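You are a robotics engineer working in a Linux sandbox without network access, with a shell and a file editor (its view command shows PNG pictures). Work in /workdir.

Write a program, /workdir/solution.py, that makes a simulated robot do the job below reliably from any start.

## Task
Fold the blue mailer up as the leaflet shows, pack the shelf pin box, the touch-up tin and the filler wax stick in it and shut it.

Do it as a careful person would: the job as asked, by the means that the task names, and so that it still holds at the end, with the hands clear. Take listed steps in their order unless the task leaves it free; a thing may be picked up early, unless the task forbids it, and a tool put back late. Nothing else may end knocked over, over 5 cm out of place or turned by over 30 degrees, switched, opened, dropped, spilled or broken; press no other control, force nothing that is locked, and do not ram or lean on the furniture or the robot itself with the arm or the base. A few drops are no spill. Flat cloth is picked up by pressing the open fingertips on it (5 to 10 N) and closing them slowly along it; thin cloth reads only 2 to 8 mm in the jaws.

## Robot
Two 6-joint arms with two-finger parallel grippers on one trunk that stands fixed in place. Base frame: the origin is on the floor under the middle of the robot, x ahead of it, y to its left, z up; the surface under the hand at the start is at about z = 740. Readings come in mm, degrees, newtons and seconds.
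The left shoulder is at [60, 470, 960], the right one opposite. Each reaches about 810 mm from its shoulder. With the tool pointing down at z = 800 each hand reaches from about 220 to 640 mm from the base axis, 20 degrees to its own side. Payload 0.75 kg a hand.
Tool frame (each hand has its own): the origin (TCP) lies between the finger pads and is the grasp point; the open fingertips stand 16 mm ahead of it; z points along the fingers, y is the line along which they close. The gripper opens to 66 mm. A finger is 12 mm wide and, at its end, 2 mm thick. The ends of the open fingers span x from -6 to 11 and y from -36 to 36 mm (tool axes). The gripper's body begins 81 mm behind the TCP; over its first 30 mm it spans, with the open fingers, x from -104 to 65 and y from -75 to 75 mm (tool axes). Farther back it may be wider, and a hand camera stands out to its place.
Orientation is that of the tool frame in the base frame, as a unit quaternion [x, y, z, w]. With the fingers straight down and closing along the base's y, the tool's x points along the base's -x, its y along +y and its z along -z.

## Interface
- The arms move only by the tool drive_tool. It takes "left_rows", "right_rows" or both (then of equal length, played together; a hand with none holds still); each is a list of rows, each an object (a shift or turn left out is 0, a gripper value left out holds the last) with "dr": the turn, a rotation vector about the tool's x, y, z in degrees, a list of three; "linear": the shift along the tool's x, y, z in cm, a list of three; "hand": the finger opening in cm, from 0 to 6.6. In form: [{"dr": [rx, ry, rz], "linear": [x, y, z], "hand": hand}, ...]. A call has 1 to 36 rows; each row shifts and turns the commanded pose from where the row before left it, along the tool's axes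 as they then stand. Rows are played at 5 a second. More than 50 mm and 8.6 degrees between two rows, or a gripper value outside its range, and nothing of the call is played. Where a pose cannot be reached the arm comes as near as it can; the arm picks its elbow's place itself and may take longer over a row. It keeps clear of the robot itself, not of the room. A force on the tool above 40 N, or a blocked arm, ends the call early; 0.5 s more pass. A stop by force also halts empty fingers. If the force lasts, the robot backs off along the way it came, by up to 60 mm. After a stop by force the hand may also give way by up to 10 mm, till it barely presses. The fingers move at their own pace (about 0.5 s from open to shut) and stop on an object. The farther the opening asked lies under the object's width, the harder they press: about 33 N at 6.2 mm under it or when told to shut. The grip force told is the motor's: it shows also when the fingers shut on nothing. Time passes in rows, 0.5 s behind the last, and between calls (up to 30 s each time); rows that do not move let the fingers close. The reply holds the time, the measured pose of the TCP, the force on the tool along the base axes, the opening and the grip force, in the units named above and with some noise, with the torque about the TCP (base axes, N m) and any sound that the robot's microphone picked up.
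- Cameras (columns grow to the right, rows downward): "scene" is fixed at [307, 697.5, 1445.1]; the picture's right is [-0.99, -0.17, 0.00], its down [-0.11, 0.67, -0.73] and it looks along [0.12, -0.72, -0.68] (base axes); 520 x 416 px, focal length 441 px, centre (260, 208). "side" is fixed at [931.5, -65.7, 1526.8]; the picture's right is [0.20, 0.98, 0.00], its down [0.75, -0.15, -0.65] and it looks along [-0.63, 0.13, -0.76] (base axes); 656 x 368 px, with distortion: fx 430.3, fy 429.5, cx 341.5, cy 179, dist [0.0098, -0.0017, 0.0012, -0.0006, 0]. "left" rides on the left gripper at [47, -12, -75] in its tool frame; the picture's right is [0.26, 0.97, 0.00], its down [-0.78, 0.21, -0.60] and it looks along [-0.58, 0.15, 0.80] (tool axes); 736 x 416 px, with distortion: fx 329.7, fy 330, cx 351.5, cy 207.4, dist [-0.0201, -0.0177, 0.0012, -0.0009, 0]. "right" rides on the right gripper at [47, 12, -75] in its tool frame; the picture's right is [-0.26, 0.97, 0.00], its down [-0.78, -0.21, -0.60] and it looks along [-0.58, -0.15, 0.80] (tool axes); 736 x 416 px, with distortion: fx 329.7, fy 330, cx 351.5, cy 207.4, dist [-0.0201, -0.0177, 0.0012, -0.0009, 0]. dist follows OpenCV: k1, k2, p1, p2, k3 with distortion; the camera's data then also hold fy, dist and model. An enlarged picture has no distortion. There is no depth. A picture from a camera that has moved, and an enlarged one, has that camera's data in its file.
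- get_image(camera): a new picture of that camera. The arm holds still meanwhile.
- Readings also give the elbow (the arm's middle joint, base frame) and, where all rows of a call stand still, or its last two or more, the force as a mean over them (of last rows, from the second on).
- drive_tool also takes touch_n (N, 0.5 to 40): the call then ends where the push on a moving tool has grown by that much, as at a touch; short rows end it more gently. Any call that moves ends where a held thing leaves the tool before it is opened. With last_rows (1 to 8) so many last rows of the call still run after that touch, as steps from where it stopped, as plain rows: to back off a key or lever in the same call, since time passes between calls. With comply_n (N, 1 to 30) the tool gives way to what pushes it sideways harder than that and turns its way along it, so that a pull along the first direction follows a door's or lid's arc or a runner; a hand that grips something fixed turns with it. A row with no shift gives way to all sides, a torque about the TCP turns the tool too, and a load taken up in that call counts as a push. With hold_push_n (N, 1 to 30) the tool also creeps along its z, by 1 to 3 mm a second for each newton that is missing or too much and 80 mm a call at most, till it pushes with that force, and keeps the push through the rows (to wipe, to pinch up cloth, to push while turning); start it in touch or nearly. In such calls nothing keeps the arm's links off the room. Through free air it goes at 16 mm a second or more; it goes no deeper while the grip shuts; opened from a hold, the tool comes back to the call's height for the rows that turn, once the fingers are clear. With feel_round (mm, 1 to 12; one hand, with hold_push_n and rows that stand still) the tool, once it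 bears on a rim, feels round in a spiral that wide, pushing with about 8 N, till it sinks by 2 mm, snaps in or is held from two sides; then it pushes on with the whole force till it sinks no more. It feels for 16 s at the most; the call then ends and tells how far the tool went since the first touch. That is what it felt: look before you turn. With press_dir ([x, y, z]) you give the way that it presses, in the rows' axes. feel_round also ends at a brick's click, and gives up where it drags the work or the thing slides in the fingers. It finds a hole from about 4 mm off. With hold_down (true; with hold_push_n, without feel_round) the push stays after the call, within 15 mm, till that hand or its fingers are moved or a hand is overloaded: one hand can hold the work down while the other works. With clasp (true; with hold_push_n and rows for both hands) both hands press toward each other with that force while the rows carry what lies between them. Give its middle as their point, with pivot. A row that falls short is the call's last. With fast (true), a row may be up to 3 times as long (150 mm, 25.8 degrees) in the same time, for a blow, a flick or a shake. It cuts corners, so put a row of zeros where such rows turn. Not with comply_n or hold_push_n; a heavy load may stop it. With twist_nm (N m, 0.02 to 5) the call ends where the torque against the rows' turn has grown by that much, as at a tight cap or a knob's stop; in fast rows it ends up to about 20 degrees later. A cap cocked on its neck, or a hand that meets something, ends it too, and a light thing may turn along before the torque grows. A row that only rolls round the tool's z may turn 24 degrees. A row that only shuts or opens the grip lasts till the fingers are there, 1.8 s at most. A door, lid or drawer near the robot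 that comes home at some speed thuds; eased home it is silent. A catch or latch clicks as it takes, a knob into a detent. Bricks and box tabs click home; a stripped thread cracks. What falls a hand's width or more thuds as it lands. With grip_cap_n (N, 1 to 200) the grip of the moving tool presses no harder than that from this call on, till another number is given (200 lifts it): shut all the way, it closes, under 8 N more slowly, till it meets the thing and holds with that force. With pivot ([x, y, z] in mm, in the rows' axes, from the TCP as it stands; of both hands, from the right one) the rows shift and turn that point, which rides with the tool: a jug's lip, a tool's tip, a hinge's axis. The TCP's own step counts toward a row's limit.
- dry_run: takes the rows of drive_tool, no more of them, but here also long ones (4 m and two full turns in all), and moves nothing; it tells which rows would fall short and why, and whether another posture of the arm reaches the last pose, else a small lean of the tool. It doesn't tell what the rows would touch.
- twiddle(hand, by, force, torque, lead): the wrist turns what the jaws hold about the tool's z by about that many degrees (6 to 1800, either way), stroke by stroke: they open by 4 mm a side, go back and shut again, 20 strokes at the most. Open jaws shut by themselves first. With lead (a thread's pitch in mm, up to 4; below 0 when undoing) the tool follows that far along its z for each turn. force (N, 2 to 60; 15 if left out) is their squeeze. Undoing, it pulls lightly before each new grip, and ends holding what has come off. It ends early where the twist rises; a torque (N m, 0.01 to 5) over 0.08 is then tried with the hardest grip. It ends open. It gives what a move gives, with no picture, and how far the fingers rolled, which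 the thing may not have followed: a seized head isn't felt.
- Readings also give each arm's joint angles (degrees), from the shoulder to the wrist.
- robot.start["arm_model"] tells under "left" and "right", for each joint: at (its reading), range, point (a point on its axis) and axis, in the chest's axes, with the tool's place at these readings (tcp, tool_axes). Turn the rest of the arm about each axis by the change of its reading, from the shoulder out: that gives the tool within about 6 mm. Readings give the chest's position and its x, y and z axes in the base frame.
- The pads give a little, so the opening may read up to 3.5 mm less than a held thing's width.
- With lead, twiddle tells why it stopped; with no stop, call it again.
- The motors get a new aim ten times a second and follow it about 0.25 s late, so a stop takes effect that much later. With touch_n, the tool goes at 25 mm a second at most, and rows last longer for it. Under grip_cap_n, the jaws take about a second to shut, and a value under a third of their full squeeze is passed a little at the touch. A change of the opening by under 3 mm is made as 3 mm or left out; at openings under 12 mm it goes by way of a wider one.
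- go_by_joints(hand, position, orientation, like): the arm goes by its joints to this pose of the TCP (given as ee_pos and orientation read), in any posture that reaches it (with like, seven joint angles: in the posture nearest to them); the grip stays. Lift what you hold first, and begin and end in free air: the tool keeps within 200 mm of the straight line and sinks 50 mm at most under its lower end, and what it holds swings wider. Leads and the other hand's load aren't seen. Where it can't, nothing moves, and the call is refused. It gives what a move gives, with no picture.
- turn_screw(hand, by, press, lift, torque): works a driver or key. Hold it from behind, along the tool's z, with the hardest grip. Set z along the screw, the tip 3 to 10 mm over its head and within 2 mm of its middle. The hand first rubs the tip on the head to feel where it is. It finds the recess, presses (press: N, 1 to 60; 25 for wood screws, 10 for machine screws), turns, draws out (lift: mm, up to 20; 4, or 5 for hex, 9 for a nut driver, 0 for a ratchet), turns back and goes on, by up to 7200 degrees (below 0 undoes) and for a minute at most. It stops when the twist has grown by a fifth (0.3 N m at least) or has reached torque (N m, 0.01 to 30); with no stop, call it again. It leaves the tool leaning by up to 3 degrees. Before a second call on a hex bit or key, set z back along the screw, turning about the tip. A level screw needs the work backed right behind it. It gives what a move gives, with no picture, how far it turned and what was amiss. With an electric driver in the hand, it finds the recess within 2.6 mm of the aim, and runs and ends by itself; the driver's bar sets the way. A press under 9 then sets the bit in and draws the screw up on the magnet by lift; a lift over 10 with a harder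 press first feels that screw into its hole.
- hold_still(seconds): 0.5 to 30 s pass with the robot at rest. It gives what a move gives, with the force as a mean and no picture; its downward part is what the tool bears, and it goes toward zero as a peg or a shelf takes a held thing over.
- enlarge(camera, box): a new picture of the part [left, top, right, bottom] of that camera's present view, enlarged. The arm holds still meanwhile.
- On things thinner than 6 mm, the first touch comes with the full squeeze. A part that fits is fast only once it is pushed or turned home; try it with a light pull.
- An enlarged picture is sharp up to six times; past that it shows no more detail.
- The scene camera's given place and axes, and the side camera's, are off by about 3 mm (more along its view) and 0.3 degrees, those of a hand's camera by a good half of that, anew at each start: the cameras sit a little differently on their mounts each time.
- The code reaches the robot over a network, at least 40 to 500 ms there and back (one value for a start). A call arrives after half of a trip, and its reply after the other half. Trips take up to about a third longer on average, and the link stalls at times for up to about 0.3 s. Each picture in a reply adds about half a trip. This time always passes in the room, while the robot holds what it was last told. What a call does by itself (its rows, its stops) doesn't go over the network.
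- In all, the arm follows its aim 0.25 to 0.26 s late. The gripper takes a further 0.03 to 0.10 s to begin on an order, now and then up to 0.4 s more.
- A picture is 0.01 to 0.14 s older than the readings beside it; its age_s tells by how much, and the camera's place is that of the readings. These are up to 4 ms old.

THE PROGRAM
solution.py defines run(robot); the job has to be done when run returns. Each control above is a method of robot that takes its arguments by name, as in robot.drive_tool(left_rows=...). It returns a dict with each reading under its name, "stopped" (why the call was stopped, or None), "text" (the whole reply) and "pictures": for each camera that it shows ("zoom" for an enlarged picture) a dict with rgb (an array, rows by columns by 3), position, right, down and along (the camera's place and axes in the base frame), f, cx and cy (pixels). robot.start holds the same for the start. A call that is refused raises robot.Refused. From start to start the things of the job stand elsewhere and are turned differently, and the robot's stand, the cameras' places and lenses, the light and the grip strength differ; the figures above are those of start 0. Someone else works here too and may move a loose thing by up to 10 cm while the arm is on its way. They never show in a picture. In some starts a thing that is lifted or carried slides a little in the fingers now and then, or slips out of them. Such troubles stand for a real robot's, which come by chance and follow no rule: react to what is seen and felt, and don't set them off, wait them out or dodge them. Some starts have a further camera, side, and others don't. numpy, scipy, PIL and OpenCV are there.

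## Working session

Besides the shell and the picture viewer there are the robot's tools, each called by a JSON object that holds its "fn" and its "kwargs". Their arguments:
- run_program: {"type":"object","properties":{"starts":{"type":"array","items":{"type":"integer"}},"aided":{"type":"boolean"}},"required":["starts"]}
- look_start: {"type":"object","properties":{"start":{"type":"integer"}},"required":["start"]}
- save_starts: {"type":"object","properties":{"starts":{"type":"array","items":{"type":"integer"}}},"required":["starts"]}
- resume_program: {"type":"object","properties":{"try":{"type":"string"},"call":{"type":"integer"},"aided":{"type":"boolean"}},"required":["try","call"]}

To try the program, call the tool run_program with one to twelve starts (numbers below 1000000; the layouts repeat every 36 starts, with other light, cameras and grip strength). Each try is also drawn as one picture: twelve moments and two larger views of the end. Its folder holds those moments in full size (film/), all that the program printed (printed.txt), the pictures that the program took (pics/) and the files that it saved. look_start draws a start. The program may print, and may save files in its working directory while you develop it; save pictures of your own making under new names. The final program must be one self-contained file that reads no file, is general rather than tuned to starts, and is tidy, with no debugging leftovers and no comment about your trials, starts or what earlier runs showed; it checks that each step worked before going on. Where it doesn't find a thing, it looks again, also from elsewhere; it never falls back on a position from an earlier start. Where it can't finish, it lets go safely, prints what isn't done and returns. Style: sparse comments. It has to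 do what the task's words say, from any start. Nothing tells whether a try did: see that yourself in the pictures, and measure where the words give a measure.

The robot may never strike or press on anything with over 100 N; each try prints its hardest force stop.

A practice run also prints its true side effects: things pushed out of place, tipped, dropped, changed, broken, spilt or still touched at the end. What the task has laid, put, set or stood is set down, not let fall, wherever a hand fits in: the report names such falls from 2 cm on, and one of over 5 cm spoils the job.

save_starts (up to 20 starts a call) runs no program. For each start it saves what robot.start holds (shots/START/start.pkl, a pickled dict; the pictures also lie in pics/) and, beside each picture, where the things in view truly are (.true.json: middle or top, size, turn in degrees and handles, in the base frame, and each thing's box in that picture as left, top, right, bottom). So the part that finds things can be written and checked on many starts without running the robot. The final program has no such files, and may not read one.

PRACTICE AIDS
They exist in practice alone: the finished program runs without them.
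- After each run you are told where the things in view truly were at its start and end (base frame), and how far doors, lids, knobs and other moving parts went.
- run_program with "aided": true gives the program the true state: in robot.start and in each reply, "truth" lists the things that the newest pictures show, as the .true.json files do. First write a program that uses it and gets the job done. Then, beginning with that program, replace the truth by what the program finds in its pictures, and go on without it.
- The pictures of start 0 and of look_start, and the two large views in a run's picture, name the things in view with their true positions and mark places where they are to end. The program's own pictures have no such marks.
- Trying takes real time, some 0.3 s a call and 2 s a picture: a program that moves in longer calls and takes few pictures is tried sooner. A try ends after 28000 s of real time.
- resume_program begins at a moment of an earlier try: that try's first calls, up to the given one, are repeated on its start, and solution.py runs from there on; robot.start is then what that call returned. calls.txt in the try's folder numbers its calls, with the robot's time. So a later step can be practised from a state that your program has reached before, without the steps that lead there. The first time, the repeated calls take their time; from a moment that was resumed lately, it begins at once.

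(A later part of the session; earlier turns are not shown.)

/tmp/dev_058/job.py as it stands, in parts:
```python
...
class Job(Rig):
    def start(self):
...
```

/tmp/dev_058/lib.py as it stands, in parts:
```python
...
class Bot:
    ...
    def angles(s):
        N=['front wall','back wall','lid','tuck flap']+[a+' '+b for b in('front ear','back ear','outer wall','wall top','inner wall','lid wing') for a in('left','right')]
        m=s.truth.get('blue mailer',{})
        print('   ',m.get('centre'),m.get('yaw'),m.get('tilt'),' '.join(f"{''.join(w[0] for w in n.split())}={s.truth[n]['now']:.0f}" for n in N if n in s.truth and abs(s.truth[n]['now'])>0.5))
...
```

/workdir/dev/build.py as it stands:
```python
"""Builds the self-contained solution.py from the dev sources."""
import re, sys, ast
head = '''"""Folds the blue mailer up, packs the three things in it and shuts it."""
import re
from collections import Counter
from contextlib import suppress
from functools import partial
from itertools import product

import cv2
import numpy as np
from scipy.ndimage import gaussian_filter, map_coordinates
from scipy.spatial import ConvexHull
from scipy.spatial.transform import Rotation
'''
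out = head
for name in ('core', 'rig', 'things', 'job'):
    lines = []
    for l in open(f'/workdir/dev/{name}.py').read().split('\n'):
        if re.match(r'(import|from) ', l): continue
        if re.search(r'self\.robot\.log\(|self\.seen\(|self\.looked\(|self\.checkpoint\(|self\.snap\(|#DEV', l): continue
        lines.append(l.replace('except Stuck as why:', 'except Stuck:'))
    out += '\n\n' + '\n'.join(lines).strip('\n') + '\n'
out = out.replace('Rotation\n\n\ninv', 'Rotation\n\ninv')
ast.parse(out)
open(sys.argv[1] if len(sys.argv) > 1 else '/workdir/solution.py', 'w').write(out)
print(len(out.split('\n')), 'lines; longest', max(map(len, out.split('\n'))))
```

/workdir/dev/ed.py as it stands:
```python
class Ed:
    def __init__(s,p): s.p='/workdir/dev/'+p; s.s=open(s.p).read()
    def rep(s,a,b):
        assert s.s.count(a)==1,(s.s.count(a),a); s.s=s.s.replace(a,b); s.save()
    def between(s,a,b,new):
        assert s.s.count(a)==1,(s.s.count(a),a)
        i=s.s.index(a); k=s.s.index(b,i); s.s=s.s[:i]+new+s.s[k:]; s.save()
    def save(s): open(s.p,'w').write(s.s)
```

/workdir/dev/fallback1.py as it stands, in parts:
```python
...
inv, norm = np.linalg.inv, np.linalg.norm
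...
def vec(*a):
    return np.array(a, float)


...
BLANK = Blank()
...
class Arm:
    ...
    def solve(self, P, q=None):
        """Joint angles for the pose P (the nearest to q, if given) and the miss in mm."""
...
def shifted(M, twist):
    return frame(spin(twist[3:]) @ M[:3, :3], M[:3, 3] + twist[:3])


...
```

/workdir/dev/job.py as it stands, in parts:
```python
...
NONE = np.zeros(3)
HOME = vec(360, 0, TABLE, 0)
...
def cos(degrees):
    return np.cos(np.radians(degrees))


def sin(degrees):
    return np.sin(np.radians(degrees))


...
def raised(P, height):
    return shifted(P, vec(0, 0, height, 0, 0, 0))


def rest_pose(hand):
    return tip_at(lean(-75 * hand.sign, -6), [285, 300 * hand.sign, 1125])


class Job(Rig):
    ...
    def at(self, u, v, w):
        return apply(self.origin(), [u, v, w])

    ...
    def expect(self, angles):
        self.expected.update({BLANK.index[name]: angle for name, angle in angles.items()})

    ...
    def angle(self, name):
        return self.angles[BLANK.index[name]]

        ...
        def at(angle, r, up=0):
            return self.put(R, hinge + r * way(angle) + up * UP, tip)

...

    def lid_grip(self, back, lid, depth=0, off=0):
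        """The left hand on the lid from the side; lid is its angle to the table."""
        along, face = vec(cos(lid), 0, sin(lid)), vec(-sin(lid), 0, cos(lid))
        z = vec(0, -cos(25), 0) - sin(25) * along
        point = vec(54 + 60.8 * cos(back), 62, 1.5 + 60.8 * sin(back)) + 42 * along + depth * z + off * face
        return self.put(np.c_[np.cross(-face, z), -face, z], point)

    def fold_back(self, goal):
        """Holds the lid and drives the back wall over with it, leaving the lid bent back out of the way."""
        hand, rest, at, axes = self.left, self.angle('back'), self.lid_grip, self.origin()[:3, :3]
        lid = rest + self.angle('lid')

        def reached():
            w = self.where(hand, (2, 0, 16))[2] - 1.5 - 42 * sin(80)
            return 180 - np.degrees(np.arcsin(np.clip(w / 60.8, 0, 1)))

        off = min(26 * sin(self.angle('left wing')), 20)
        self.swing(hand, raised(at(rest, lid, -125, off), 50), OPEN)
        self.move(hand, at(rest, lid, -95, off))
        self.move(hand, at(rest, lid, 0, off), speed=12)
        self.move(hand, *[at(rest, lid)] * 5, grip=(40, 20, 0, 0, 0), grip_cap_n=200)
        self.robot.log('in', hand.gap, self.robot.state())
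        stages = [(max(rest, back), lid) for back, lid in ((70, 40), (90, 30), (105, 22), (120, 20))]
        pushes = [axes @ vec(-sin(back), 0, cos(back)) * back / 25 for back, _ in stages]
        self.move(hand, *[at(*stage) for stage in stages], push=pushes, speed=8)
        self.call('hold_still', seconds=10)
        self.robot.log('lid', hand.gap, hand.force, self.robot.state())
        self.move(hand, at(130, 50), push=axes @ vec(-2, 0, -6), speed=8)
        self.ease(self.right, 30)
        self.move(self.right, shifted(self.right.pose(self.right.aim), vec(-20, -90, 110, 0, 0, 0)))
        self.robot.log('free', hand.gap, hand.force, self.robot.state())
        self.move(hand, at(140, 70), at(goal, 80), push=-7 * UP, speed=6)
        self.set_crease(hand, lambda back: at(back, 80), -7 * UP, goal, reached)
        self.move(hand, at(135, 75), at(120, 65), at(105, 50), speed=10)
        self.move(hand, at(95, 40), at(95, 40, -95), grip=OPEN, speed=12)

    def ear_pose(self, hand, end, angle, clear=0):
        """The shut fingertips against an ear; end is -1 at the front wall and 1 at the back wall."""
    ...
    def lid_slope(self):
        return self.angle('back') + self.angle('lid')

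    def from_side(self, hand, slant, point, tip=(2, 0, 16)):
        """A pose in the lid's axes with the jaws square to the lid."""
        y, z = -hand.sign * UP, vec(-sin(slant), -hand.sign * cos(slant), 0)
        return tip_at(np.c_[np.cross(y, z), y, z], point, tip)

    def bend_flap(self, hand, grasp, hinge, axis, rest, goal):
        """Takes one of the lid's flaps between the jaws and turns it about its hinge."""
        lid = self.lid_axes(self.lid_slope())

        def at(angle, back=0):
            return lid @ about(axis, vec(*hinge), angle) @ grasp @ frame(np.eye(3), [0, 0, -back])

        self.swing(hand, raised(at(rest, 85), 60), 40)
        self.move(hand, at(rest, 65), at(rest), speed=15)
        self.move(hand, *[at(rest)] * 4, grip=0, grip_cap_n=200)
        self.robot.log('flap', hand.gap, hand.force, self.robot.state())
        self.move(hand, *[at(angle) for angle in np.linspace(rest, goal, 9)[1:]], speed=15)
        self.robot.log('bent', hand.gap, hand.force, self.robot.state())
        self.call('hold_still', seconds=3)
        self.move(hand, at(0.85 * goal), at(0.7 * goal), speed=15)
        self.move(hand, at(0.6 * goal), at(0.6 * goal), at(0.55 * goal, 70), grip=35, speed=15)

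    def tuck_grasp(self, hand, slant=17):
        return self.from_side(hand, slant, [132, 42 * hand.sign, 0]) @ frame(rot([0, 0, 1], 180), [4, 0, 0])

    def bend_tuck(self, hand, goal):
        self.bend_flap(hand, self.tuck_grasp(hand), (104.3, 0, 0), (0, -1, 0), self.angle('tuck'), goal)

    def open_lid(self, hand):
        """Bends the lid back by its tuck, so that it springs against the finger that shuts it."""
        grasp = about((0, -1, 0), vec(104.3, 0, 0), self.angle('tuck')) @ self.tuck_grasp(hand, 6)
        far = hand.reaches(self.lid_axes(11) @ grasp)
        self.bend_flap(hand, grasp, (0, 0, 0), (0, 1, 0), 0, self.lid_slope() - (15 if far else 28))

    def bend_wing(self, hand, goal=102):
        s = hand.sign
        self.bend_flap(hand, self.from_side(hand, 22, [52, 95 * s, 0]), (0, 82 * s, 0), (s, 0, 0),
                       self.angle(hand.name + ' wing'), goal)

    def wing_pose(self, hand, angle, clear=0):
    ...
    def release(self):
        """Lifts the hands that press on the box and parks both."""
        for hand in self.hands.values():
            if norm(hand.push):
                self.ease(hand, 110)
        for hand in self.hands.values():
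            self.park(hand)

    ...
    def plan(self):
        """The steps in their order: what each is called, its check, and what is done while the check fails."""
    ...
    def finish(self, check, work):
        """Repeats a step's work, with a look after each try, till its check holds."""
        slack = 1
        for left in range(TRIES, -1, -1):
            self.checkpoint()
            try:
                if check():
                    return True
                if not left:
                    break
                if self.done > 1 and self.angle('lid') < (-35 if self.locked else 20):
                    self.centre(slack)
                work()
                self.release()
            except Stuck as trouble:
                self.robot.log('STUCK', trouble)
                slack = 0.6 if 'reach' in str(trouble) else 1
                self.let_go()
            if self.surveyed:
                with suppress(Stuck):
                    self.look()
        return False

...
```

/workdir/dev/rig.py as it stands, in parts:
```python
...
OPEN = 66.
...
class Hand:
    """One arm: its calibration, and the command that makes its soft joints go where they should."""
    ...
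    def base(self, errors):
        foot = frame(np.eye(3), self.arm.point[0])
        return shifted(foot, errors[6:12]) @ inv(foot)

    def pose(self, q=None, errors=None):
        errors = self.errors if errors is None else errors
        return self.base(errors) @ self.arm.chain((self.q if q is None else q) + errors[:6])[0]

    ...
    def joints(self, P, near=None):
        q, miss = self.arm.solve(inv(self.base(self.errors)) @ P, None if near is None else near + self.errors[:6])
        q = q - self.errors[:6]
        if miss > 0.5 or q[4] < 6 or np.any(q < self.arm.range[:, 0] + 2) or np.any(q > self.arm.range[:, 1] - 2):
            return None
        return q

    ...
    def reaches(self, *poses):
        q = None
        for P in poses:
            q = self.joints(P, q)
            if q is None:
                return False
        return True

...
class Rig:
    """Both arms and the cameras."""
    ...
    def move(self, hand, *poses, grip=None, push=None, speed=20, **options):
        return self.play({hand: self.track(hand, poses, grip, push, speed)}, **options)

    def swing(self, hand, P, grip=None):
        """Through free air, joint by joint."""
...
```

```bash
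cd /workdir; cat > dev/mc.py <<'EOF'
"""Monte Carlo reach test of the whole plan: python3 dev/mc.py N [seed]"""
import sys,os,traceback,collections; sys.path.insert(0,'/workdir/dev'); os.makedirs('/tmp/fk',exist_ok=True); os.chdir('/tmp/fk')
os.environ['OMP_NUM_THREADS']='1'; os.environ['OPENBLAS_NUM_THREADS']='1'
import rig,job,dv,lay
from job import *
from multiprocessing import Pool
def play(self,tracks,**o):
    for h,steps in tracks.items():
        q,p,g=steps[-1]; h.aim=q; h.push=p; h.q=q; h.grip=g; h.gap=max(g,8)
    self.clicks=2
    return {'stopped':None,'text':''}
def look(j):
    for i,a in j.expected.items():
        j.angles[i]=a+(j.rng.normal()*4 if abs(a)>5 and a!=j.angles[i] else 0)
        if BLANK.names[i]=='back' and a==44: j.angles[i]=j.rng.uniform(32,46)
    j.expected={}
rig.Rig.play=play; rig.Rig.call=lambda *a,**k:{'stopped':None,'text':''}
class V: hidden=np.zeros(3)
rig.Rig.view=lambda *a:V; Job.look=look; Job.sight=lambda j,t,v,p,*a:p; Job.holds=lambda *a:True
Job.set_crease=lambda j,h,pose,push,goal,r: j.move(h,pose(goal+4))
dv.Spy.log=lambda *a:None; dv.FAKE.append(1)
def one(seed):
    rng=np.random.default_rng(seed); n=int(rng.integers(36))
    class R: start=lay.start(n); Refused=Exception
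    j=Job(dv.Spy(R)); j.rng=rng
    for h in j.hands.values():
        h.errors=h.PRIOR*rng.normal(size=18)*0.9
        h.q=h.aim=h.joints(rest_pose(h))
        if h.q is None: return [('rest',0,0)]
    j.box=HOME.copy(); out=[]
    for t,p in zip(j.things,((430,420,0),(340,490,0),(430,-420,0))): t.place=vec(p[0],p[1],740,rng.uniform(-90,90))
    j.surveyed=True
    for name,check,work in j.plan()[2:]:
        if name.startswith('checking'): continue
        for k in range(2):
            if check(): break
            j.box=HOME+vec(rng.uniform(-6,10),rng.uniform(-9,9),0,rng.uniform(-3.5,3.5))
            try: work(); j.release()
            except Stuck as e:
                st=[f for f in traceback.extract_tb(e.__traceback__) if f.filename.endswith('job.py')]
                out.append((' '.join(f'{f.name}:{f.lineno}' for f in st[-2:])+' '+str(e),seed,(j.box-HOME)[[0,1,3]].round()))
                for h in j.hands.values(): h.q=h.aim=h.joints(rest_pose(h)); h.push=NONE
            j.look()
    return out
if __name__=='__main__':
    N=int(sys.argv[1]); s=int(sys.argv[2]) if len(sys.argv)>2 else 0
    with Pool(os.cpu_count()) as p: res=p.map(one,range(s,s+N))
    c=collections.defaultdict(list)
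    for r in res:
        for k,seed,b in r: c[k].append(b)
    for k,v in sorted(c.items(),key=lambda kv:-len(kv[1])): print(len(v),k,np.mean(v,0).round(1))
EOF
nproc; time python3 dev/mc.py 16
```

```text
2
3 back_wall:936 fold_back:270 the left hand does not reach [ 0.   0.7 -1. ]
2 back_wall:936 fold_back:268 the left hand does not reach [ 7. -6.  0.]
1 bend_tuck:456 bend_flap:443 the right hand does not reach [2. 5. 3.]
1 back_wall:936 fold_back:269 the left hand does not reach [-2.  2. -3.]
1 crack_wing:225 press:116 the right hand does not reach [10.  6.  2.]
real	0m10.979s
user	0m21.018s
sys	0m0.188s
```

```bash
cd /workdir; time python3 dev/mc.py 400
```

```text
/workdir/dev/job.py:290: RuntimeWarning: divide by zero encountered in scalar divide
  out, side = 22 / np.tan(np.radians(wall)) - r * sin(angle) + off * cos(angle), r * cos(angle) + off * sin(angle)
/workdir/dev/job.py:81: RuntimeWarning: invalid value encountered in matmul
  return self.origin() @ tip_at(R, point, tip)
/workdir/dev/rig.py:74: RuntimeWarning: invalid value encountered in matmul
  q, miss = self.arm.solve(inv(self.base(self.errors)) @ P, None if near is None else near + self.errors[:6])
numpy/linalg/_linalg.py:2431: RuntimeWarning: invalid value encountered in det
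  r = _umath_linalg.det(a, signature=signature)
multiprocessing.pool.RemoteTraceback: 
"""
Traceback (most recent call last):
  File "/workdir/dev/mc.py", line 38, in one
    try: work(); j.release()
         ~~~~^^
  File "/workdir/dev/job.py", line 950, in ears
    self.fold_ear(hand, end, min(150 + 6 * self.again(name), 162))
    ~~~~~~~~~~~~~^^^^^^^^^^^^^^^^^^^^^^^^^^^^^^^^^^^^^^^^^^^^^^^^^
  File "/workdir/dev/job.py", line 306, in fold_ear
    self.swing(hand, at(rest, 20, 50, 60), 0)
    ~~~~~~~~~~^^^^^^^^^^^^^^^^^^^^^^^^^^^^^^^
  File "/workdir/dev/rig.py", line 203, in swing
    q = hand.joints(P)
  File "/workdir/dev/rig.py", line 74, in joints
    q, miss = self.arm.solve(inv(self.base(self.errors)) @ P, None if near is None else near + self.errors[:6])
              ~~~~~~~~~~~~~~^^^^^^^^^^^^^^^^^^^^^^^^^^^^^^^^^^^^^^^^^^^^^^^^^^^^^^^^^^^^^^^^^^^^^^^^^^^^^^^^^^^
  File "/workdir/dev/core.py", line 190, in solve
    e = np.r_[P[:3, 3] - M[:3, 3], 200 * rotvec(P[:3, :3] @ M[:3, :3].T)]
                                         ~~~~~~^^^^^^^^^^^^^^^^^^^^^^^^^
  File "/workdir/dev/core.py", line 29, in rotvec
    return Rotation.from_matrix(R).as_rotvec()
           ~~~~~~~~~~~~~~~~~~~~^^^
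  File "scipy/spatial/transform/_rotation.pyx", line 1159, in scipy.spatial.transform._rotation.Rotation.from_matrix
numpy.linalg.LinAlgError: SVD did not converge
"""

The above exception was the direct cause of the following exception:

Traceback (most recent call last):
  File "/workdir/dev/mc.py", line 47, in <module>
    with Pool(os.cpu_count()) as p: res=p.map(one,range(s,s+N))
                                        ~~~~~^^^^^^^^^^^^^^^^^^
numpy.linalg.LinAlgError: SVD did not converge

real	4m46.747s
user	9m0.556s
sys	0m1.220s
```

```bash
cd /workdir/dev; python3 - <<'EOF'
from ed import Ed
e = Ed('job.py')
e.rep('''    def lid_grip(self, back, lid, depth=0, off=0):''','''    def lid_grip(self, back, lid, depth=0, off=0, slant=25):''')
e.rep('''        z = vec(0, -cos(25), 0) - sin(25) * along
''','''        z = vec(0, -cos(slant), 0) - sin(slant) * along
''')
e.between('''        self.swing(hand, raised(at(rest, lid, -125, off), 50), OPEN)''','''        self.robot.log('in', hand.gap''',
'''        for short in (0, 6, 12, 18):
            far, near, over = [at(rest, lid, depth, off, 25 - short) for depth in (-125, -95, 0)]
            if hand.reaches(raised(far, 50), near, raised(over, -3)):
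                break
        self.swing(hand, raised(far, 50), OPEN)
        self.move(hand, near)
        self.move(hand, over, speed=12)
        self.move(hand, *[at(rest + short, lid + short)] * 5, grip=(40, 20, 0, 0, 0), grip_cap_n=200)
''')
e=Ed('mc.py')
e.rep("""            j.look()
""","""                j.angles[BLANK.index['front']]=90
                if 'fold_back' in out[-1][0] or 'lift_lid' in out[-1][0]: j.expect({'back':88,'lid':-52})
            j.look()
        if 'back wall' in name and j.angle('back')<60: j.expect({'back':88,'lid':-52,'left back ear':-30,'right back ear':-30}); j.look()
""")
EOF
cd ..; time python3 dev/mc.py 300 2>&1 | tail -30
```

```text
25 bend_tuck:460 bend_flap:447 the right hand does not reach [4.3 1.4 1.7]
18 back_wall:940 fold_back:274 the left hand does not reach [ 1.6 -2.2 -1.1]
6 back_wall:940 fold_back:273 the left hand does not reach [ 1.8 -1.  -2.2]
6 bend_tuck:460 bend_flap:446 the right hand does not reach [4.8 0.8 2.5]
3 crack_wing:225 press:116 the right hand does not reach [8.  5.3 2.3]
3 ears:954 fold_ear:313 the right hand does not reach [ 2.7 -4.  -1. ]
3 crack_wing:225 press:117 the right hand does not reach [4.3 7.7 2.7]
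2 bend_wing:470 bend_flap:450 the right hand does not reach [6.5 4.  0.5]
2 wing:1016 squeeze_wing:486 the right hand does not reach [ 4. -1.  2.]
1 back_wall:940 fold_back:272 the left hand does not reach [10. -2. -3.]
1 back_wall:940 fold_back:278 the left hand does not reach [ 8. -4. -1.]
1 bend_wing:470 bend_flap:447 the right hand does not reach [-6. -7.  3.]
1 bend_wing:470 bend_flap:450 the left hand does not reach [ 1. -7.  1.]
real	3m42.649s
user	7m15.308s
sys	0m0.889s
```

```bash
cd /workdir/dev; python3 - <<'EOF'
from ed import Ed
e = Ed('job.py')
e.between('''        for short in (0, 6, 12, 18):''','''        self.robot.log('in', hand.gap''',
'''        for short in (0, 6, 12, 18):
            far, near, over = [at(rest, lid, depth, off, 25 - short) for depth in (-125, -95, 0)]
            grasp = at(rest + short, lid + short)
            if hand.reaches(raised(far, 50), near, over, grasp):
                break
        self.swing(hand, raised(far, 50), OPEN)
        self.move(hand, near)
        self.move(hand, over, speed=12)
        self.move(hand, *[grasp] * 5, grip=(40, 20, 0, 0, 0), grip_cap_n=200)
''')
e=Ed('mc.py')
e.rep("dv.Spy.log=lambda","""J=Hand.joints; last=[]
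def joints(h,P,near=None):
    q=J(h,P,near)
    if q is None:
        a,miss=h.arm.solve(inv(h.base(h.errors))@P,None if near is None else near+h.errors[:6]); last[:]=[*(a-h.errors[:6]),miss]
    return q
Hand.joints=joints
dv.Spy.log=lambda""")
e.rep("(j.box-HOME)[[0,1,3]].round()))","np.r_[(j.box-HOME)[[0,1,3]].round(),last,j.lid_slope()]))")
e.rep("print(len(v),k,np.mean(v,0).round(1))","print(len(v),k); print(np.array(v[:5]).round().astype(int))")
EOF
cd ..; time python3 dev/mc.py 200 2>&1 | tail -60
```

```text
16 bend_tuck:461 bend_flap:448 the right hand does not reach
[[  2   5   3  25  68  48  85  81 123   0  37]
 [ -1  -3   0  17  68  52  86  82 127   0  27]
 [  7   7  -2  17  68  41  78  82 131   0  27]
 [  8   0   3  16  69  35  84  94 140   0  30]
 [  2   6   3  17  69  41  83  89 134   0  24]]
3 back_wall:941 fold_back:274 the left hand does not reach
[[  7  -7  -2  20  69  74  97  72 -87   0  39]
 [  3   1  -2  23  68  75 101  78 -79   0  35]
 [ -3   5  -3  16  68  72  93  76 -84   0  35]]
2 bend_wing:471 bend_flap:451 the right hand does not reach
[[  9   6   2  47  71  14 -18 103  49  50  27]
 [  4   2  -1  46  71  20  -7 110  52  48  21]]
2 bend_tuck:461 bend_flap:447 the right hand does not reach
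[[  7   6   2  15  80  20  83  94 159  23  21]
 [  4  -5   3  14  73  23  84  96 153   0  22]]
2 ears:955 fold_ear:314 the right hand does not reach
[[   4   -5   -1   61   27  140  136   52 -174    0   26]
 [   5   -7   -1   21   70   34   59   66  -98    0   29]]
1 crack_wing:225 press:116 the right hand does not reach
[[ 10   6   2  34  69  44  34  50 -63   0   0]]
1 wing:1017 squeeze_wing:487 the right hand does not reach
[[ 10   2   3  25  69  54  83  87 -47   0  21]]
1 back_wall:941 fold_back:273 the left hand does not reach
[[ 10  -2  -3  13  69  69  92  85 -82   0  36]]
1 back_wall:941 fold_back:279 the left hand does not reach
[[  8  -4  -1  25  68  62  78  82 -56   0  45]]
real	2m32.161s
user	4m56.806s
sys	0m0.794s
```

```bash
cd /workdir/dev; python3 - <<'EOF'
from ed import Ed
e = Ed('job.py')
e.rep("slack = 0.6 if 'reach' in str(trouble) else 1","slack = max(0.6 * slack, 0.4) if 'reach' in str(trouble) else 1")
e=Ed('mc.py')
e.rep("j.box=HOME+vec(","j.box=HOME+float(os.environ.get('SLACK',1))*vec(")
EOF
cd ..; time SLACK=0.4 python3 dev/mc.py 300 1000 2>&1 | tail -60
```

```text
13 bend_tuck:461 bend_flap:448 the right hand does not reach
[[ -2  -2  -1  18  68  43  81  83 130   0  27]
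 [  2   3   0  21  68  52  85  84 119   0  31]
 [  0   4  -1  24  69  50  84  81 127   0  30]
 [  0  -3   0  22  68  53  85  85 133   0  25]
 [  2   1   1  19  68  41  85  84 133   0  27]]
2 ears:955 fold_ear:314 the right hand does not reach
[[   3    1    0  102   32  153 -174   60 -160    0   29]
 [  -1    3    1  106   26  149 -174   54 -172    0   17]]
2 back_wall:941 fold_back:274 the left hand does not reach
[[  2  -1   0  19  68  74 102  75 -79   0  34]
 [  3   3  -1  15  68  76  94  82 -82   0  33]]
1 ears:955 fold_ear:311 the right hand does not reach
[[   0    1    1   95    7  168 -179   42 -154    0   25]]
1 ears:955 fold_ear:312 the right hand does not reach
[[   2    3    0  109   29  163 -173   65 -154    0   41]]
real	4m20.656s
user	8m23.356s
sys	0m1.024s
```

```bash
cd /workdir/dev; python3 - <<'EOF'
from ed import Ed
e = Ed('job.py')
e.rep('''    def bend_flap(self, hand, grasp, hinge, axis, rest, goal):
        """Takes one of the lid's flaps between the jaws and turns it about its hinge."""''',
'''    def bend_flap(self, hand, grasps, hinge, axis, rest, goal):
        """Takes one of the lid's flaps by the first grasp within reach and turns it about its hinge."""''')
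e.rep('''        self.swing(hand, raised(at(rest, 85), 60), 40)
''','''        for grasp in grasps:
            if hand.reaches(raised(at(rest, 85), 60), at(rest, 65), at(rest), at(goal)):
                break
        self.swing(hand, raised(at(rest, 85), 60), 40)
''')
e.rep('''    def tuck_grasp(self, hand, slant=17):''','''    def tuck_grasp(self, hand, slant):''')
e.rep('''        self.bend_flap(hand, self.tuck_grasp(hand), (104.3, 0, 0), (0, -1, 0), self.angle('tuck'), goal)
''','''        grasps = [self.tuck_grasp(hand, slant) for slant in (17, 11, 5)]
        self.bend_flap(hand, grasps, (104.3, 0, 0), (0, -1, 0), self.angle('tuck'), goal)
''')
e.rep('''        self.bend_flap(hand, grasp, (0, 0, 0), (0, 1, 0), 0''','''        self.bend_flap(hand, [grasp], (0, 0, 0), (0, 1, 0), 0''')
e.rep('''        self.bend_flap(hand, self.from_side(hand, 22, [52, 95 * s, 0]), (0, 82 * s, 0), (s, 0, 0),
                       self.angle(hand.name + ' wing'), goal)
''','''        grasps = [self.from_side(hand, slant, [52, 95 * s, 0]) for slant in (22, 15)]
        self.bend_flap(hand, grasps, (0, 82 * s, 0), (s, 0, 0), self.angle(hand.name + ' wing'), goal)
''')
EOF
cd ..; time python3 dev/mc.py 250 1000 2>&1 | tail -40
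```

```text
3 back_wall:945 fold_back:274 the left hand does not reach
[[  0  -1  -3  15  68  74  98  79 -79   0  34]
 [  6  -2   1  19  68  73 102  74 -78   0  34]
 [  9   5  -2  22  68  63  96  83 -77   0  34]]
2 ears:959 fold_ear:314 the right hand does not reach
[[   8    2   -1  102   32  152 -174   59 -158    0   29]
 [  -2    7    2  108   27  151 -173   56 -167    0   17]]
2 crack_wing:225 press:117 the right hand does not reach
[[  4   1   3  34  68  44  33  44 -68   0   0]
 [  9   7   2  39  68  48  35  47 -67   0   0]]
2 ears:959 fold_ear:311 the right hand does not reach
[[   0    2    1   93    7  168  178   43 -154    0   25]
 [   4    7    1  108   10  166 -174   50 -157    0   41]]
1 back_wall:945 fold_back:279 the left hand does not reach
[[  3  -4  -3  22  68  57  86  88 -54   0  47]]
1 crack_wing:225 press:116 the right hand does not reach
[[  3   2   3  33  68  42  38  57 -57   0   0]]
1 back_wall:945 fold_back:273 the left hand does not reach
[[  6   6  -3  12  70  72  91  86 -79   0  33]]
real	3m32.849s
user	6m51.312s
sys	0m0.879s
```

```bash
cd /workdir; cat > /tmp/t2.py <<'EOF'
import sys; sys.path.insert(0,'/workdir/dev')
import rig,job,dv,lay
from job import *
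dv.Spy.log=lambda *a:None; dv.FAKE.append(1)
for n in range(0,36,3):
  class R: start=lay.start(n); Refused=Exception
  j=Job(dv.Spy(R)); j.box=HOME.copy(); j.angles[BLANK.index['front']]=90
  for h in j.hands.values():
    s=h.sign; out=[]
    def at(angle, clear=0, aside=0, up=0): return shifted(j.ear_pose(h,-1,angle,clear), np.r_[vec(0,s*aside,up),NONE])
    for P in (at(-30,20,50,60),at(-30,20,40,3),at(-30,20),at(30),at(90),at(150),at(75,0,45,60)):
        q,m=h.arm.solve(P); out.append('%4d %4d'%(q[3],q[5]))
    print(n,h.name[0],h.arm.point[0,:2].round(),'|'.join(out))
EOF
python3 /tmp/t2.py
```

```text
0 l [ 60. 470.]  100 -118| 111 -131| 115 -128| 101 -137|  97 -147|  85 -140|  86 -136
0 r [  60. -470.]  100 -118| 111 -131| 115 -128| 101 -137|  97 -147|  85 -140|  86 -136
3 l [ 60. 470.]  100 -118| 111 -131| 115 -128| 101 -137|  97 -147|  85 -140|  86 -136
3 r [  60. -470.]  100 -118| 111 -131| 115 -128| 101 -137|  97 -147|  85 -140|  86 -136
6 l [ 60. 470.]  100 -118| 111 -131| 115 -128| 100 -137|  97 -147|  85 -140|  86 -136
6 r [  60. -470.]  100 -117| 111 -131| 115 -128| 100 -137|  97 -147|  85 -140|  86 -136
9 l [ 60. 470.]  100 -118| 111 -131| 115 -128| 101 -137|  97 -148|  85 -140|  86 -136
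9 r [  60. -470.]  100 -118| 111 -131| 115 -128| 101 -137|  97 -147|  85 -140|  86 -136
12 l [ 60. 470.]  100 -118| 111 -131| 115 -128| 101 -137|  97 -147|  85 -140|  86 -136
12 r [  60. -470.]  100 -118| 111 -131| 115 -128| 101 -137|  97 -148|  85 -140|  86 -136
15 l [ 60. 470.]  100 -118| 111 -131| 115 -128| 101 -137|  97 -147|  85 -140|  86 -136
15 r [  60. -470.]  100 -118| 111 -131| 115 -128| 101 -137|  97 -147|  85 -140|  86 -136
18 l [ 60. 470.]  100 -118| 111 -131| 115 -128| 100 -137|  97 -147|  85 -140|  86 -136
18 r [  60. -470.]  100 -117| 111 -131| 115 -128| 100 -137|  97 -147|  85 -140|  86 -136
21 l [ 60. 470.]  100 -118| 111 -131| 115 -128| 101 -137|  97 -147|  85 -140|  86 -136
21 r [  60. -470.]  100 -118| 111 -132| 115 -128| 101 -137|  97 -148|  86 -140|  86 -136
24 l [ 60. 470.]  100 -118| 111 -131| 115 -128| 101 -137|  97 -147|  85 -140|  86 -136
24 r [  60. -470.]  100 -118| 111 -131| 115 -128| 101 -137|  97 -148|  85 -140|  86 -136
27 l [ 60. 470.]  100 -118| 111 -131| 115 -128| 101 -137|  97 -147|  85 -140|  86 -136
27 r [  60. -470.]  100 -118| 111 -131| 115 -128| 101 -137|  97 -147|  85 -140|  86 -136
30 l [ 60. 470.]  100 -118| 111 -131| 115 -128| 101 -137|  97 -147|  85 -140|  86 -136
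30 r [  60. -470.]  100 -118| 111 -131| 115 -128| 101 -137|  97 -147|  85 -140|  86 -136
33 l [ 60. 470.]  100 -118| 111 -131| 115 -128| 101 -137|  97 -148|  85 -140|  86 -136
33 r [  60. -470.]  100 -118| 111 -131| 115 -128| 101 -137|  97 -148|  86 -140|  86 -136
```

```bash
cd /workdir; cat > /tmp/t3.py <<'EOF'
import sys; sys.path.insert(0,'/workdir/dev')
import mc
from mc import *
fe=Job.fold_ear
def fold_ear(j,h,end,goal):
    try: fe(j,h,end,goal)
    except Stuck:
        print(h.name,end,j.angle('front').round(),j.angle('back').round(),j.angle(h.name+' front ear').round(),j.angle(h.name+' back ear').round(),h.errors[:6].round(1),np.round(mc.last),flush=True); raise
Job.fold_ear=fold_ear
P=Job.plan; Job.plan=lambda j:P(j)[:6]
with Pool(2) as p: p.map(one,range(1000,1250))
EOF
time python3 /tmp/t3.py
```

```text
right -1 4.0 87.0 0.0 -21.0 [-3.  -0.5  0.5 -1.9 -1.2 -2.1] [ 102.   32.  152. -174.   59. -158.    0.]
right -1 5.0 79.0 0.0 -22.0 [ 1.2  1.1  1.6 -0.1  9.3 -0.4] [  93.    7.  168.  178.   43. -154.    0.]
right -1 4.0 78.0 0.0 -25.0 [ 0.8  3.2  1.2  4.1  0.4 -1.6] [ 108.   27.  151. -173.   56. -167.    0.]
right -1 5.0 95.0 0.0 -35.0 [-3.9  0.2 -0.2  2.4  0.3  2.3] [ 108.   10.  166. -174.   50. -157.    0.]
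real	1m0.397s
user	1m55.802s
sys	0m0.782s
```

```bash
cd /workdir; cat dev/whole.sh dev/res.sh dev/s.sh dev/b.sh; sh dev/whole.sh; cat solution.py
```

```text
#!/bin/bash
cat > /workdir/solution.py <<F
import sys; sys.path.insert(0,'/workdir/dev')
from dv import *
from job import *
def run(robot):
    Job(Spy(robot)).run()
F
#!/bin/bash
# dev/res.sh runs/xxx/sNNN.st [python lines before run]
cat > /workdir/solution.py <<F
import sys; sys.path.insert(0,'/workdir/dev')
from dv import *
from job import *
def run(robot):
    spy=Spy(robot); j=spy.load('$(ls /workdir/runs/$1*/s$2.st)',Job)
    $3
    j.run()
F
#!/bin/bash
# one-line-per-start summary of troubles
for d in /workdir/runs/$1*; do echo "## $(basename $d) $(grep -c NOSIDE $d/log.txt | sed 's/1/noside/;s/0//') steps: $(grep == $d/log.txt | awk '{printf "%s ",$1}') $(cut -c1-60 $d/printed.txt | tail -1)"; grep -E "STUCK|OFF|REFUSED|passed its" $d/log.txt | cut -c1-${2:-110}; done
#!/bin/bash
# brief log
for d in /workdir/runs/$1*; do echo "#### $(basename $d)"; grep -E "==|LOOK|STUCK|NOTE|OFF|REFUSED|shut" $d/log.txt | sed -E 's/ (lfe|lbe|rfe|rbe|lo|lt|li|ro|rt|ri|front|back)=(88|89|90|91)\??//g; s/ tilt0//; s/\.0([],])/\1/g; s/err \[[^]]*\]//; s/ +/ /g; s/NOTE drive_tool//' | grep -v "None {.heard.: .click" | grep -v "stops so far" | cut -c1-${2:-130} | tr '\n' '|' | sed 's/|\([0-9]* ==\)/\n\1/g'; echo; tail -3 $d/printed.txt | cut -c1-200; done
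import sys; sys.path.insert(0,'/workdir/dev')
from dv import *
from job import *
def run(robot):
    Job(Spy(robot)).run()
```

{"fn": "run_program", "kwargs": {"starts": [63], "aided": true}}

```text
start 63: the program ran to its end; ended at 1739 s after 610 calls; force stops 0; side effects: none; picture: runs/084_start63/film.png
truly, at the start (base frame, mm): blue mailer middle [349.0, 5.0, 741.0], turned -118.0 degrees; shelf pin box middle [424.0, 415.0, 749.0], turned -81.0 degrees; blue mailer inside top [352.0, 3.0, 743.0], turned -118.0 degrees; touch-up tin middle [512.0, 282.0, 749.0], turned -80.0 degrees; filler wax stick middle [486.0, -232.0, 748.0], turned -9.0 degrees; blue mailer back wall middle [423.0, -35.0, 741.0], turned to -0.0 degrees (shut 90.0, open 0.0); blue mailer right outer wall middle [290.0, -104.0, 741.0], turned to -0.0 degrees (shut 90.0, open 0.0); blue mailer right back ear middle [368.0, -134.0, 741.0], turned to 0.0 degrees (shut 90.0, open 0.0); blue mailer right wall top middle [274.0, -134.0, 741.0], turned to 0.0 degrees (shut 90.0, open 0.0); blue mailer front wall middle [274.0, 45.0, 741.0], turned to 0.0 degrees (shut 90.0, open 0.0); blue mailer right front ear middle [222.0, -56.0, 741.0], turned to -0.0 degrees (shut 90.0, open 0.0); blue mailer left inner wall middle [439.0, 173.0, 741.0], turned to 0.0 degrees (shut 90.0, open 0.0); blue mailer lid middle [496.0, -74.0, 741.0], turned to -0.0 degrees (shut 90.0, open 0.0); blue mailer right inner wall middle [258.0, -163.0, 741.0], turned to 0.0 degrees (shut 90.0, open 0.0); blue mailer right lid wing middle [447.0, -166.0, 741.0], turned to 0.0 degrees (shut 90.0, open 0.0); blue mailer left front ear middle [329.0, 145.0, 741.0], turned to -0.0 degrees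 (shut 90.0, open 0.0)
truly, at the end (base frame, mm): blue mailer middle [354.0, 5.0, 741.0], turned -90.0 degrees; shelf pin box middle [356.0, 42.0, 752.0], turned 180.0 degrees; blue mailer inside top [358.0, 5.0, 743.0], turned -90.0 degrees; touch-up tin middle [355.0, -44.0, 752.0], turned -172.0 degrees; filler wax stick middle [356.0, 1.0, 751.0], turned 0.0 degrees; blue mailer left wall top middle [354.0, 95.0, 803.0], turned to 90.3 degrees (shut 90.0, open 0.0); blue mailer right wall top middle [354.0, -85.0, 802.0], turned to 93.5 degrees (shut 90.0, open 0.0); blue mailer left front ear middle [323.0, 95.0, 771.0], turned to 89.5 degrees (shut 90.0, open 0.0); blue mailer right front ear middle [324.0, -85.0, 771.0], turned to 89.7 degrees (shut 90.0, open 0.0); blue mailer left outer wall middle [354.0, 98.0, 772.0], turned to 89.5 degrees (shut 90.0, open 0.0); blue mailer right outer wall middle [354.0, -89.0, 772.0], turned to 89.6 degrees (shut 90.0, open 0.0); blue mailer left lid wing middle [355.0, 87.0, 778.0], turned to 89.0 degrees (shut 90.0, open 0.0); blue mailer right lid wing middle [355.0, -78.0, 778.0], turned to 89.0 degrees (shut 90.0, open 0.0); blue mailer left inner wall middle [354.0, 91.0, 773.0], turned to 89.1 degrees (shut 90.0, open 0.0); blue mailer right inner wall middle [354.0, -82.0, 772.0], turned to 85.8 degrees (shut 90.0, open 0.0); blue mailer left back ear middle [384.0, 95.0, 770.0], turned to 89.5 degrees (shut 90.0, open 0.0)
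truly, parts that move: blue mailer back wall turns from 90 (shut) to 0 (open) degrees: -0 at the start, -0.3 to 159.8 on the way, 91.2 at the end; blue mailer right outer wall turns from 90 (shut) to 0 (open) degrees: -0 at the start, -0 to 90.5 on the way, 89.6 at the end; blue mailer right back ear turns from 90 (shut) to 0 (open) degrees: 0 at the start, -46.9 to 138.9 on the way, 89.5 at the end; blue mailer right wall top turns from 90 (shut) to 0 (open) degrees: 0 at the start, -0.4 to 99.1 on the way, 93.5 at the end; blue mailer front wall turns from 90 (shut) to 0 (open) degrees: 0 at the start, 0 to 156.2 on the way, 89.2 at the end; blue mailer right front ear turns from 90 (shut) to 0 (open) degrees: -0 at the start, -62.8 to 166.7 on the way, 89.7 at the end; blue mailer left inner wall turns from 90 (shut) to 0 (open) degrees: 0 at the start, -0.2 to 108.6 on the way, 89.1 at the end; blue mailer lid turns from 90 (shut) to 0 (open) degrees: -0 at the start, -96.1 to 91.3 on the way, 91.3 at the end
```

```bash
cd /workdir; bash dev/b.sh 084 110 | head -40; ls runs/084_start63/*.st | xargs -n1 basename | tr '\n' ' '
```

```text
#### 084_start63
0 == finding the mailer|51 LOOK v1 [345.7 5. -28.3] 0.93 
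51 == making room|103 LOOK v16 [345.7 5. -28.3] 0.94 
103 == folding up the front wall|118 LOOK v17 [366.4 2.1 -4. ] 0.94 |133 LOOK v18 [364.1 0.6 -2.5] 0.94 |144 LOOK v19 [364.7 4.1 -0.1] 0.93 front=15 |164 LOOK v20 [365.4 4.2 -0.3] 0.92 front=93 lfe=-34 rfe=-34 
164 == folding up the back wall|181 LOOK v21 [366. 4.2 -0.6] 0.92 back=-1 lid=2 lw=25 |194 LOOK v22 [366.7 2.9 -0.8] 0.91 back=44 lid=0 lw=25 |220 LOOK v23 [359. 3.2 -0.7] 0.85 lid=-51 lbe=-35 lw=16 rbe=-35 
220 == folding in the left ears|240 LOOK v24 [373.1 -8. -11.8] 0.86 front=87 back=86 lfe=-5 lbe=-35 |255 LOOK v25 [367. 1.2 -4. ] 0.84 |270 LOOK v26 [366.1 1.2 -3.1] 0.83 |290 LOOK v27 [366. 0.8 -3.2] 0.85 front=80 back=79 lfe=98 lbe=97 
290 == folding in the right ears|310 LOOK v28 [370.2 3.7 -0.6] 0.86 front=76 back=75 rfe=99 rbe=82 
310 == locking the left side wall|325 LOOK v29 [359.5 -0.8 0.1] 0.88 !li:-0|347 LOOK v30 [359.6 -0.9 0.1] 0.84 front=92 !li:-0|361 LOOK v31 [360.4 -1.7 -0.4] 0.88 lo=-1 lt=14 li=4 |376  stopped in row 2 (left hand): the held thing left the tool; the commanded pose is now the measured one {}|396 LOOK v32 [357.6 0.1 1.2] 0.78 lt=93 li=28 !li:89
396 == locking the right side wall|410 LOOK v33 [358.1 1.9 1.5] 0.82 ro=-1 rt=8 ri=8 |442 LOOK v34 [354.8 -1.5 -0.4] 0.67 rt=99 !rfe:90 !rbe:90 !rt:92
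442 == bending the tuck|460 LOOK v35 [354.3 -1.3 -0.3] 0.71 lid=-53 tuck=60 
460 == bending the right wing|474 LOOK v36 [354.5 0.1 -0.5] 0.74 lid=-53 rw=57 |486 LOOK v37 [354.3 -1. -0.2] 0.73 lid=-55 rw=88 
486 == bending the left wing|500 LOOK v38 [354.8 -1.1 -0. ] 0.80 lid=-55 lw=58 |512 LOOK v39 [354.8 -0.5 -0.2] 0.72 lid=-59 lw=88 
512 == packing the shelf pin box|531 LOOK v43 [355. -0.4 -0.2] 0.73 
533 == packing the touch-up tin|552 LOOK v48 [355.2 -0.5 -0.2] 0.73 
554 == packing the filler wax stick|574 LOOK v53 [355.2 -0.2 -0.2] 0.73 
576 == checking that the things lie clear of the flaps
584 == shutting the lid|603 shut [-21.8 23. 59.8] [ 1.1 -3.3 12. ] T 354,5,0 |610 LOOK v58 [351.8 5. -0. ] 0.65 lid=83 tuck=90 lw=90 rw=90 !rt:94 !ri:86|
s0.st s103.st s144.st s164.st s181.st s220.st s240.st s290.st s310.st s347.st s396.st s442.st s460.st s486.st s51.st s512.st s531.st s533.st s552.st s554.st s574.st s576.st s584.st s610.st 
```

```bash
cd /workdir; cat > dev/force.py <<'EOF'
import sys
from job import *
R=Hand.reaches
def reaches(h,*p):
    f=sys._getframe(1)
    if f.f_code.co_name=='fold_back': return f.f_locals['short']==12
    if f.f_code.co_name=='bend_flap': return False
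    return R(h,*p)
Hand.reaches=reaches
EOF
bash dev/res.sh 084 181 "import force"; cat solution.py
```

```text
import sys; sys.path.insert(0,'/workdir/dev')
from dv import *
from job import *
def run(robot):
    spy=Spy(robot); j=spy.load('/workdir/runs/084_start63/s181.st',Job)
    import force
    j.run()
```

{"fn": "resume_program", "kwargs": {"try": "084_start63", "call": 181, "aided": true}}

```text
start 63: the program ran to its end; ended at 1828 s after 458 calls; force stops 0; side effects: none; picture: runs/085_start63/film.png
truly, at the start (base frame, mm): blue mailer middle [349.0, 5.0, 741.0], turned -118.0 degrees; shelf pin box middle [424.0, 415.0, 749.0], turned -81.0 degrees; blue mailer inside top [352.0, 3.0, 743.0], turned -118.0 degrees; touch-up tin middle [512.0, 282.0, 749.0], turned -80.0 degrees; filler wax stick middle [486.0, -232.0, 748.0], turned -9.0 degrees; blue mailer back wall middle [423.0, -35.0, 741.0], turned to -0.0 degrees (shut 90.0, open 0.0); blue mailer right outer wall middle [290.0, -104.0, 741.0], turned to -0.0 degrees (shut 90.0, open 0.0); blue mailer right back ear middle [368.0, -134.0, 741.0], turned to 0.0 degrees (shut 90.0, open 0.0); blue mailer right wall top middle [274.0, -134.0, 741.0], turned to 0.0 degrees (shut 90.0, open 0.0); blue mailer front wall middle [274.0, 45.0, 741.0], turned to 0.0 degrees (shut 90.0, open 0.0); blue mailer right front ear middle [222.0, -56.0, 741.0], turned to -0.0 degrees (shut 90.0, open 0.0); blue mailer left inner wall middle [439.0, 173.0, 741.0], turned to 0.0 degrees (shut 90.0, open 0.0); blue mailer lid middle [496.0, -74.0, 741.0], turned to -0.0 degrees (shut 90.0, open 0.0); blue mailer right inner wall middle [258.0, -163.0, 741.0], turned to 0.0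 degrees (shut 90.0, open 0.0); blue mailer right lid wing middle [447.0, -166.0, 741.0], turned to 0.0 degrees (shut 90.0, open 0.0); blue mailer left front ear middle [329.0, 145.0, 741.0], turned to -0.0 degrees (shut 90.0, open 0.0)
truly, at the end (base frame, mm): blue mailer middle [366.0, 5.0, 741.0], turned -93.0 degrees; shelf pin box middle [375.0, 41.0, 752.0], turned 178.0 degrees; blue mailer inside top [370.0, 5.0, 743.0], turned -93.0 degrees; touch-up tin middle [363.0, -44.0, 752.0], turned -177.0 degrees; filler wax stick middle [372.0, -1.0, 751.0], turned -3.0 degrees; blue mailer left wall top middle [370.0, 95.0, 802.0], turned to 91.7 degrees (shut 90.0, open 0.0); blue mailer right wall top middle [362.0, -85.0, 802.0], turned to 90.8 degrees (shut 90.0, open 0.0); blue mailer left front ear middle [339.0, 96.0, 771.0], turned to 89.5 degrees (shut 90.0, open 0.0); blue mailer left outer wall middle [370.0, 98.0, 772.0], turned to 89.6 degrees (shut 90.0, open 0.0); blue mailer right front ear middle [331.0, -84.0, 771.0], turned to 89.7 degrees (shut 90.0, open 0.0); blue mailer right outer wall middle [361.0, -89.0, 772.0], turned to 89.6 degrees (shut 90.0, open 0.0); blue mailer left lid wing middle [370.0, 86.0, 778.0], turned to 92.3 degrees (shut 90.0, open 0.0); blue mailer right lid wing middle [363.0, -76.0, 778.0], turned to 92.1 degrees (shut 90.0, open 0.0); blue mailer left inner wall middle [369.0, 91.0, 772.0], turned to 87.6 degrees (shut 90.0, open 0.0); blue mailer right inner wall middle [362.0, -81.0, 772.0], turned to 88.5 degrees (shut 90.0, open 0.0); blue mailer right back ear middle [391.0, -86.0, 770.0], turned to 89.8 degrees (shut 90.0, open 0.0)
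truly, parts that move: blue mailer back wall turns from 90 (shut) to 0 (open) degrees: -0 at the start, -0.3 to 161.3 on the way, 91.2 at the end; blue mailer right outer wall turns from 90 (shut) to 0 (open) degrees: -0 at the start, -0 to 90.7 on the way, 89.6 at the end; blue mailer right back ear turns from 90 (shut) to 0 (open) degrees: 0 at the start, -59.7 to 157.7 on the way, 89.8 at the end; blue mailer right wall top turns from 90 (shut) to 0 (open) degrees: 0 at the start, 0 to 98.8 on the way, 90.8 at the end; blue mailer front wall turns from 90 (shut) to 0 (open) degrees: 0 at the start, 0 to 156.2 on the way, 89.2 at the end; blue mailer right front ear turns from 90 (shut) to 0 (open) degrees: -0 at the start, -62.8 to 168.6 on the way, 89.7 at the end; blue mailer left inner wall turns from 90 (shut) to 0 (open) degrees: 0 at the start, -0.2 to 108.8 on the way, 87.6 at the end; blue mailer lid turns from 90 (shut) to 0 (open) degrees: -0 at the start, -99.4 to 91.4 on the way, 91.3 at the end
```

```bash
cd /workdir; bash dev/b.sh 085 110 | head -40; grep -n -i -A14 "== folding in the left ears" runs/084_start63/log.txt | cut -c1-170 | head -30
```

```text
#### 085_start63
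181 == folding up the back wall|194 LOOK v1 [367. 2.3 -1.2] 0.92 back=45 lid=0 lw=25 |219 LOOK v2 [362.9 2.6 -1. ] 0.83 lid=-56 lbe=-43 lw=16 rbe=-42 
219 == folding in the left ears|239 LOOK v3 [377.1 -8.7 -11.9] 0.87 front=86 lfe=-4 lbe=-43 |254 LOOK v4 [365.6 1. -3. ] 0.84 |274 LOOK v5 [365.6 0.9 -3. ] 0.86 front=79 back=81 lfe=98 lbe=95 
274 == folding in the right ears|294 LOOK v6 [370.9 5.4 0.1] 0.85 front=75 back=83 rfe=99 rbe=-43 |309 LOOK v7 [358.7 -0.7 0.1] 0.85 !li:-0|324 LOOK v8 [358.6 -0.4 0.1] 0.88 front=76 back=72 rbe=94 !li:-0
324 == locking the left side wall|346 LOOK v9 [358.7 -1. 0.1] 0.83 front=92 !li:-0|360 LOOK v10 [360.4 -1.8 -0.5] 0.88 lo=-1 lt=12 li=5 |375  stopped in row 2 (left hand): the held thing left the tool; the commanded pose is now the measured one {}|395 LOOK v11 [357.3 0.2 1.1] 0.79 lt=93 li=20 !li:87
395 == locking the right side wall|409 LOOK v12 [357.7 1.9 1.4] 0.83 ro=-2 rt=19 ri=1 |423  stopped in row 2 (right hand): the held thing left the tool; the commanded pose is now the measured one {|444 LOOK v13 [353.9 -0.4 -0.5] 0.70 front=93 rt=100 ri=87 !rfe:90 !rbe:90 !rt:91
444 == bending the tuck|454 LOOK v14 [361.8 0.4 -0.1] 0.67 |472 LOOK v15 [360.8 1.2 -0.1] 0.71 lid=-57 tuck=60 
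472 == bending the right wing|486 LOOK v16 [360.6 2.4 -0.4] 0.78 lid=-56 rw=57 |498 LOOK v17 [360.6 1.3 -0.1] 0.73 lid=-60 rw=92 
498 == bending the left wing|512 LOOK v18 [361.1 0.9 -0. ] 0.82 lid=-61 lw=57 |524 LOOK v19 [360.4 1. -0.1] 0.73 lid=-62 lw=92 
524 == packing the shelf pin box|543 LOOK v23 [360.6 1.3 -0.1] 0.74 
545 == packing the touch-up tin|564 LOOK v28 [358.9 1.4 -0.6] 0.74 
566 == packing the filler wax stick|586 LOOK v33 [358.9 1.4 -0.6] 0.73 
588 == checking that the things lie clear of the flaps|606 LOOK v38 [365.7 1.4 -3.1] 0.73 
613 == shutting the lid|632 shut [-21. 21.7 59.7] [ 1.3 -1.2 11. ] T 366,5,-3 lw=92 rw=92|639 LOOK v42 [363. 4.9 -2.5] 0.68 lid=80 tuck=92 lw=91 rw=90 |
54:220 == folding in the left ears
55-226 ear [-40.4  65.8  21.1] [-10.8  19.4   7.4] T 378,-9,-11 front=97 back=86 lfe=22 lbe=-35 rfe=-34 rbe=-35
56-227 held [-40.3  65.3  20.9] [-8.7 18.   9.4] T 378,-10,-11 front=97 back=86 lfe=22 lbe=-35 rfe=-34 rbe=-35
57-231 ear [37.3 63.  25.7] [-3.8  4.2  3.3] T 378,-10,-12 back=86 lfe=-4 lbe=-35 lw=16 rfe=-34 rbe=-35
58-232 held [38.8 61.3 25.8] [-1.3  2.   2.5] T 378,-10,-12 back=86 lfe=-4 lbe=-35 lw=16 rfe=-34 rbe=-35
59-240 LOOK v24 [373.1  -8.  -11.8] 0.86 front=87 back=86 lfe=-5 lbe=-35 err [-2.9 -0.   0.2] 
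60-255 LOOK v25 [367.    1.2  -4. ] 0.84  err [-3.   0.2 -0. ] 
61-270 LOOK v26 [366.1   1.2  -3.1] 0.83  err [-2.9  0.2 -0.1] 
62-276 ear [-43.5  59.6  22.2] [-4.9  4.9  3.3] T 369,1,-3 front=80 back=84 lfe=161 lbe=-35 rfe=-34 rbe=-35
63-277 held [-43.2  58.3  22.2] [-1.4  1.7  2.3] T 369,1,-3 front=80 back=84 lfe=161 lbe=-35 rfe=-34 rbe=-35
64-281 ear [42.5 60.8 26.5] [-5.3  4.9  3.5] T 368,1,-3 front=80 back=80 lid=-51 lfe=96 lbe=156 lw=16 rfe=-34 rbe=-35
65-282 held [44.1 59.4 26. ] [-2.8  2.3  3.4] T 368,1,-3 front=80 back=80 lid=-51 lfe=96 lbe=160 lw=16 rfe=-34 rbe=-35
66-290 LOOK v27 [366.    0.8  -3.2] 0.85 front=80 back=79 lfe=98 lbe=97 err [-2.  -0.2 -0.2] 
67-290 == folding in the right ears
68-296 ear [-41.5 -64.   22.1] [-3.9 -4.7  4.1] T 373,4,-1 front=77 back=80 lfe=96 lbe=96 rfe=165 rbe=-35
```

```bash
cd /workdir; python3 dev/fake.py 2>&1 | tail -3; python3 dev/build.py; python3 dev/unused.py; cp solution.py dev/built_086.py
```

```text
CLOSE side_wall:1001 seat_tabs:403 (10, 'right', 'rail/cam')
CLOSE side_wall:1001 seat_tabs:414 (10, 'left', 'rail/cam')
CLOSE side_wall:1002 ease:122 (10, 'left', 'cam/rail')
1928 lines; longest 120
undefined set()
undefined self attrs set()
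```

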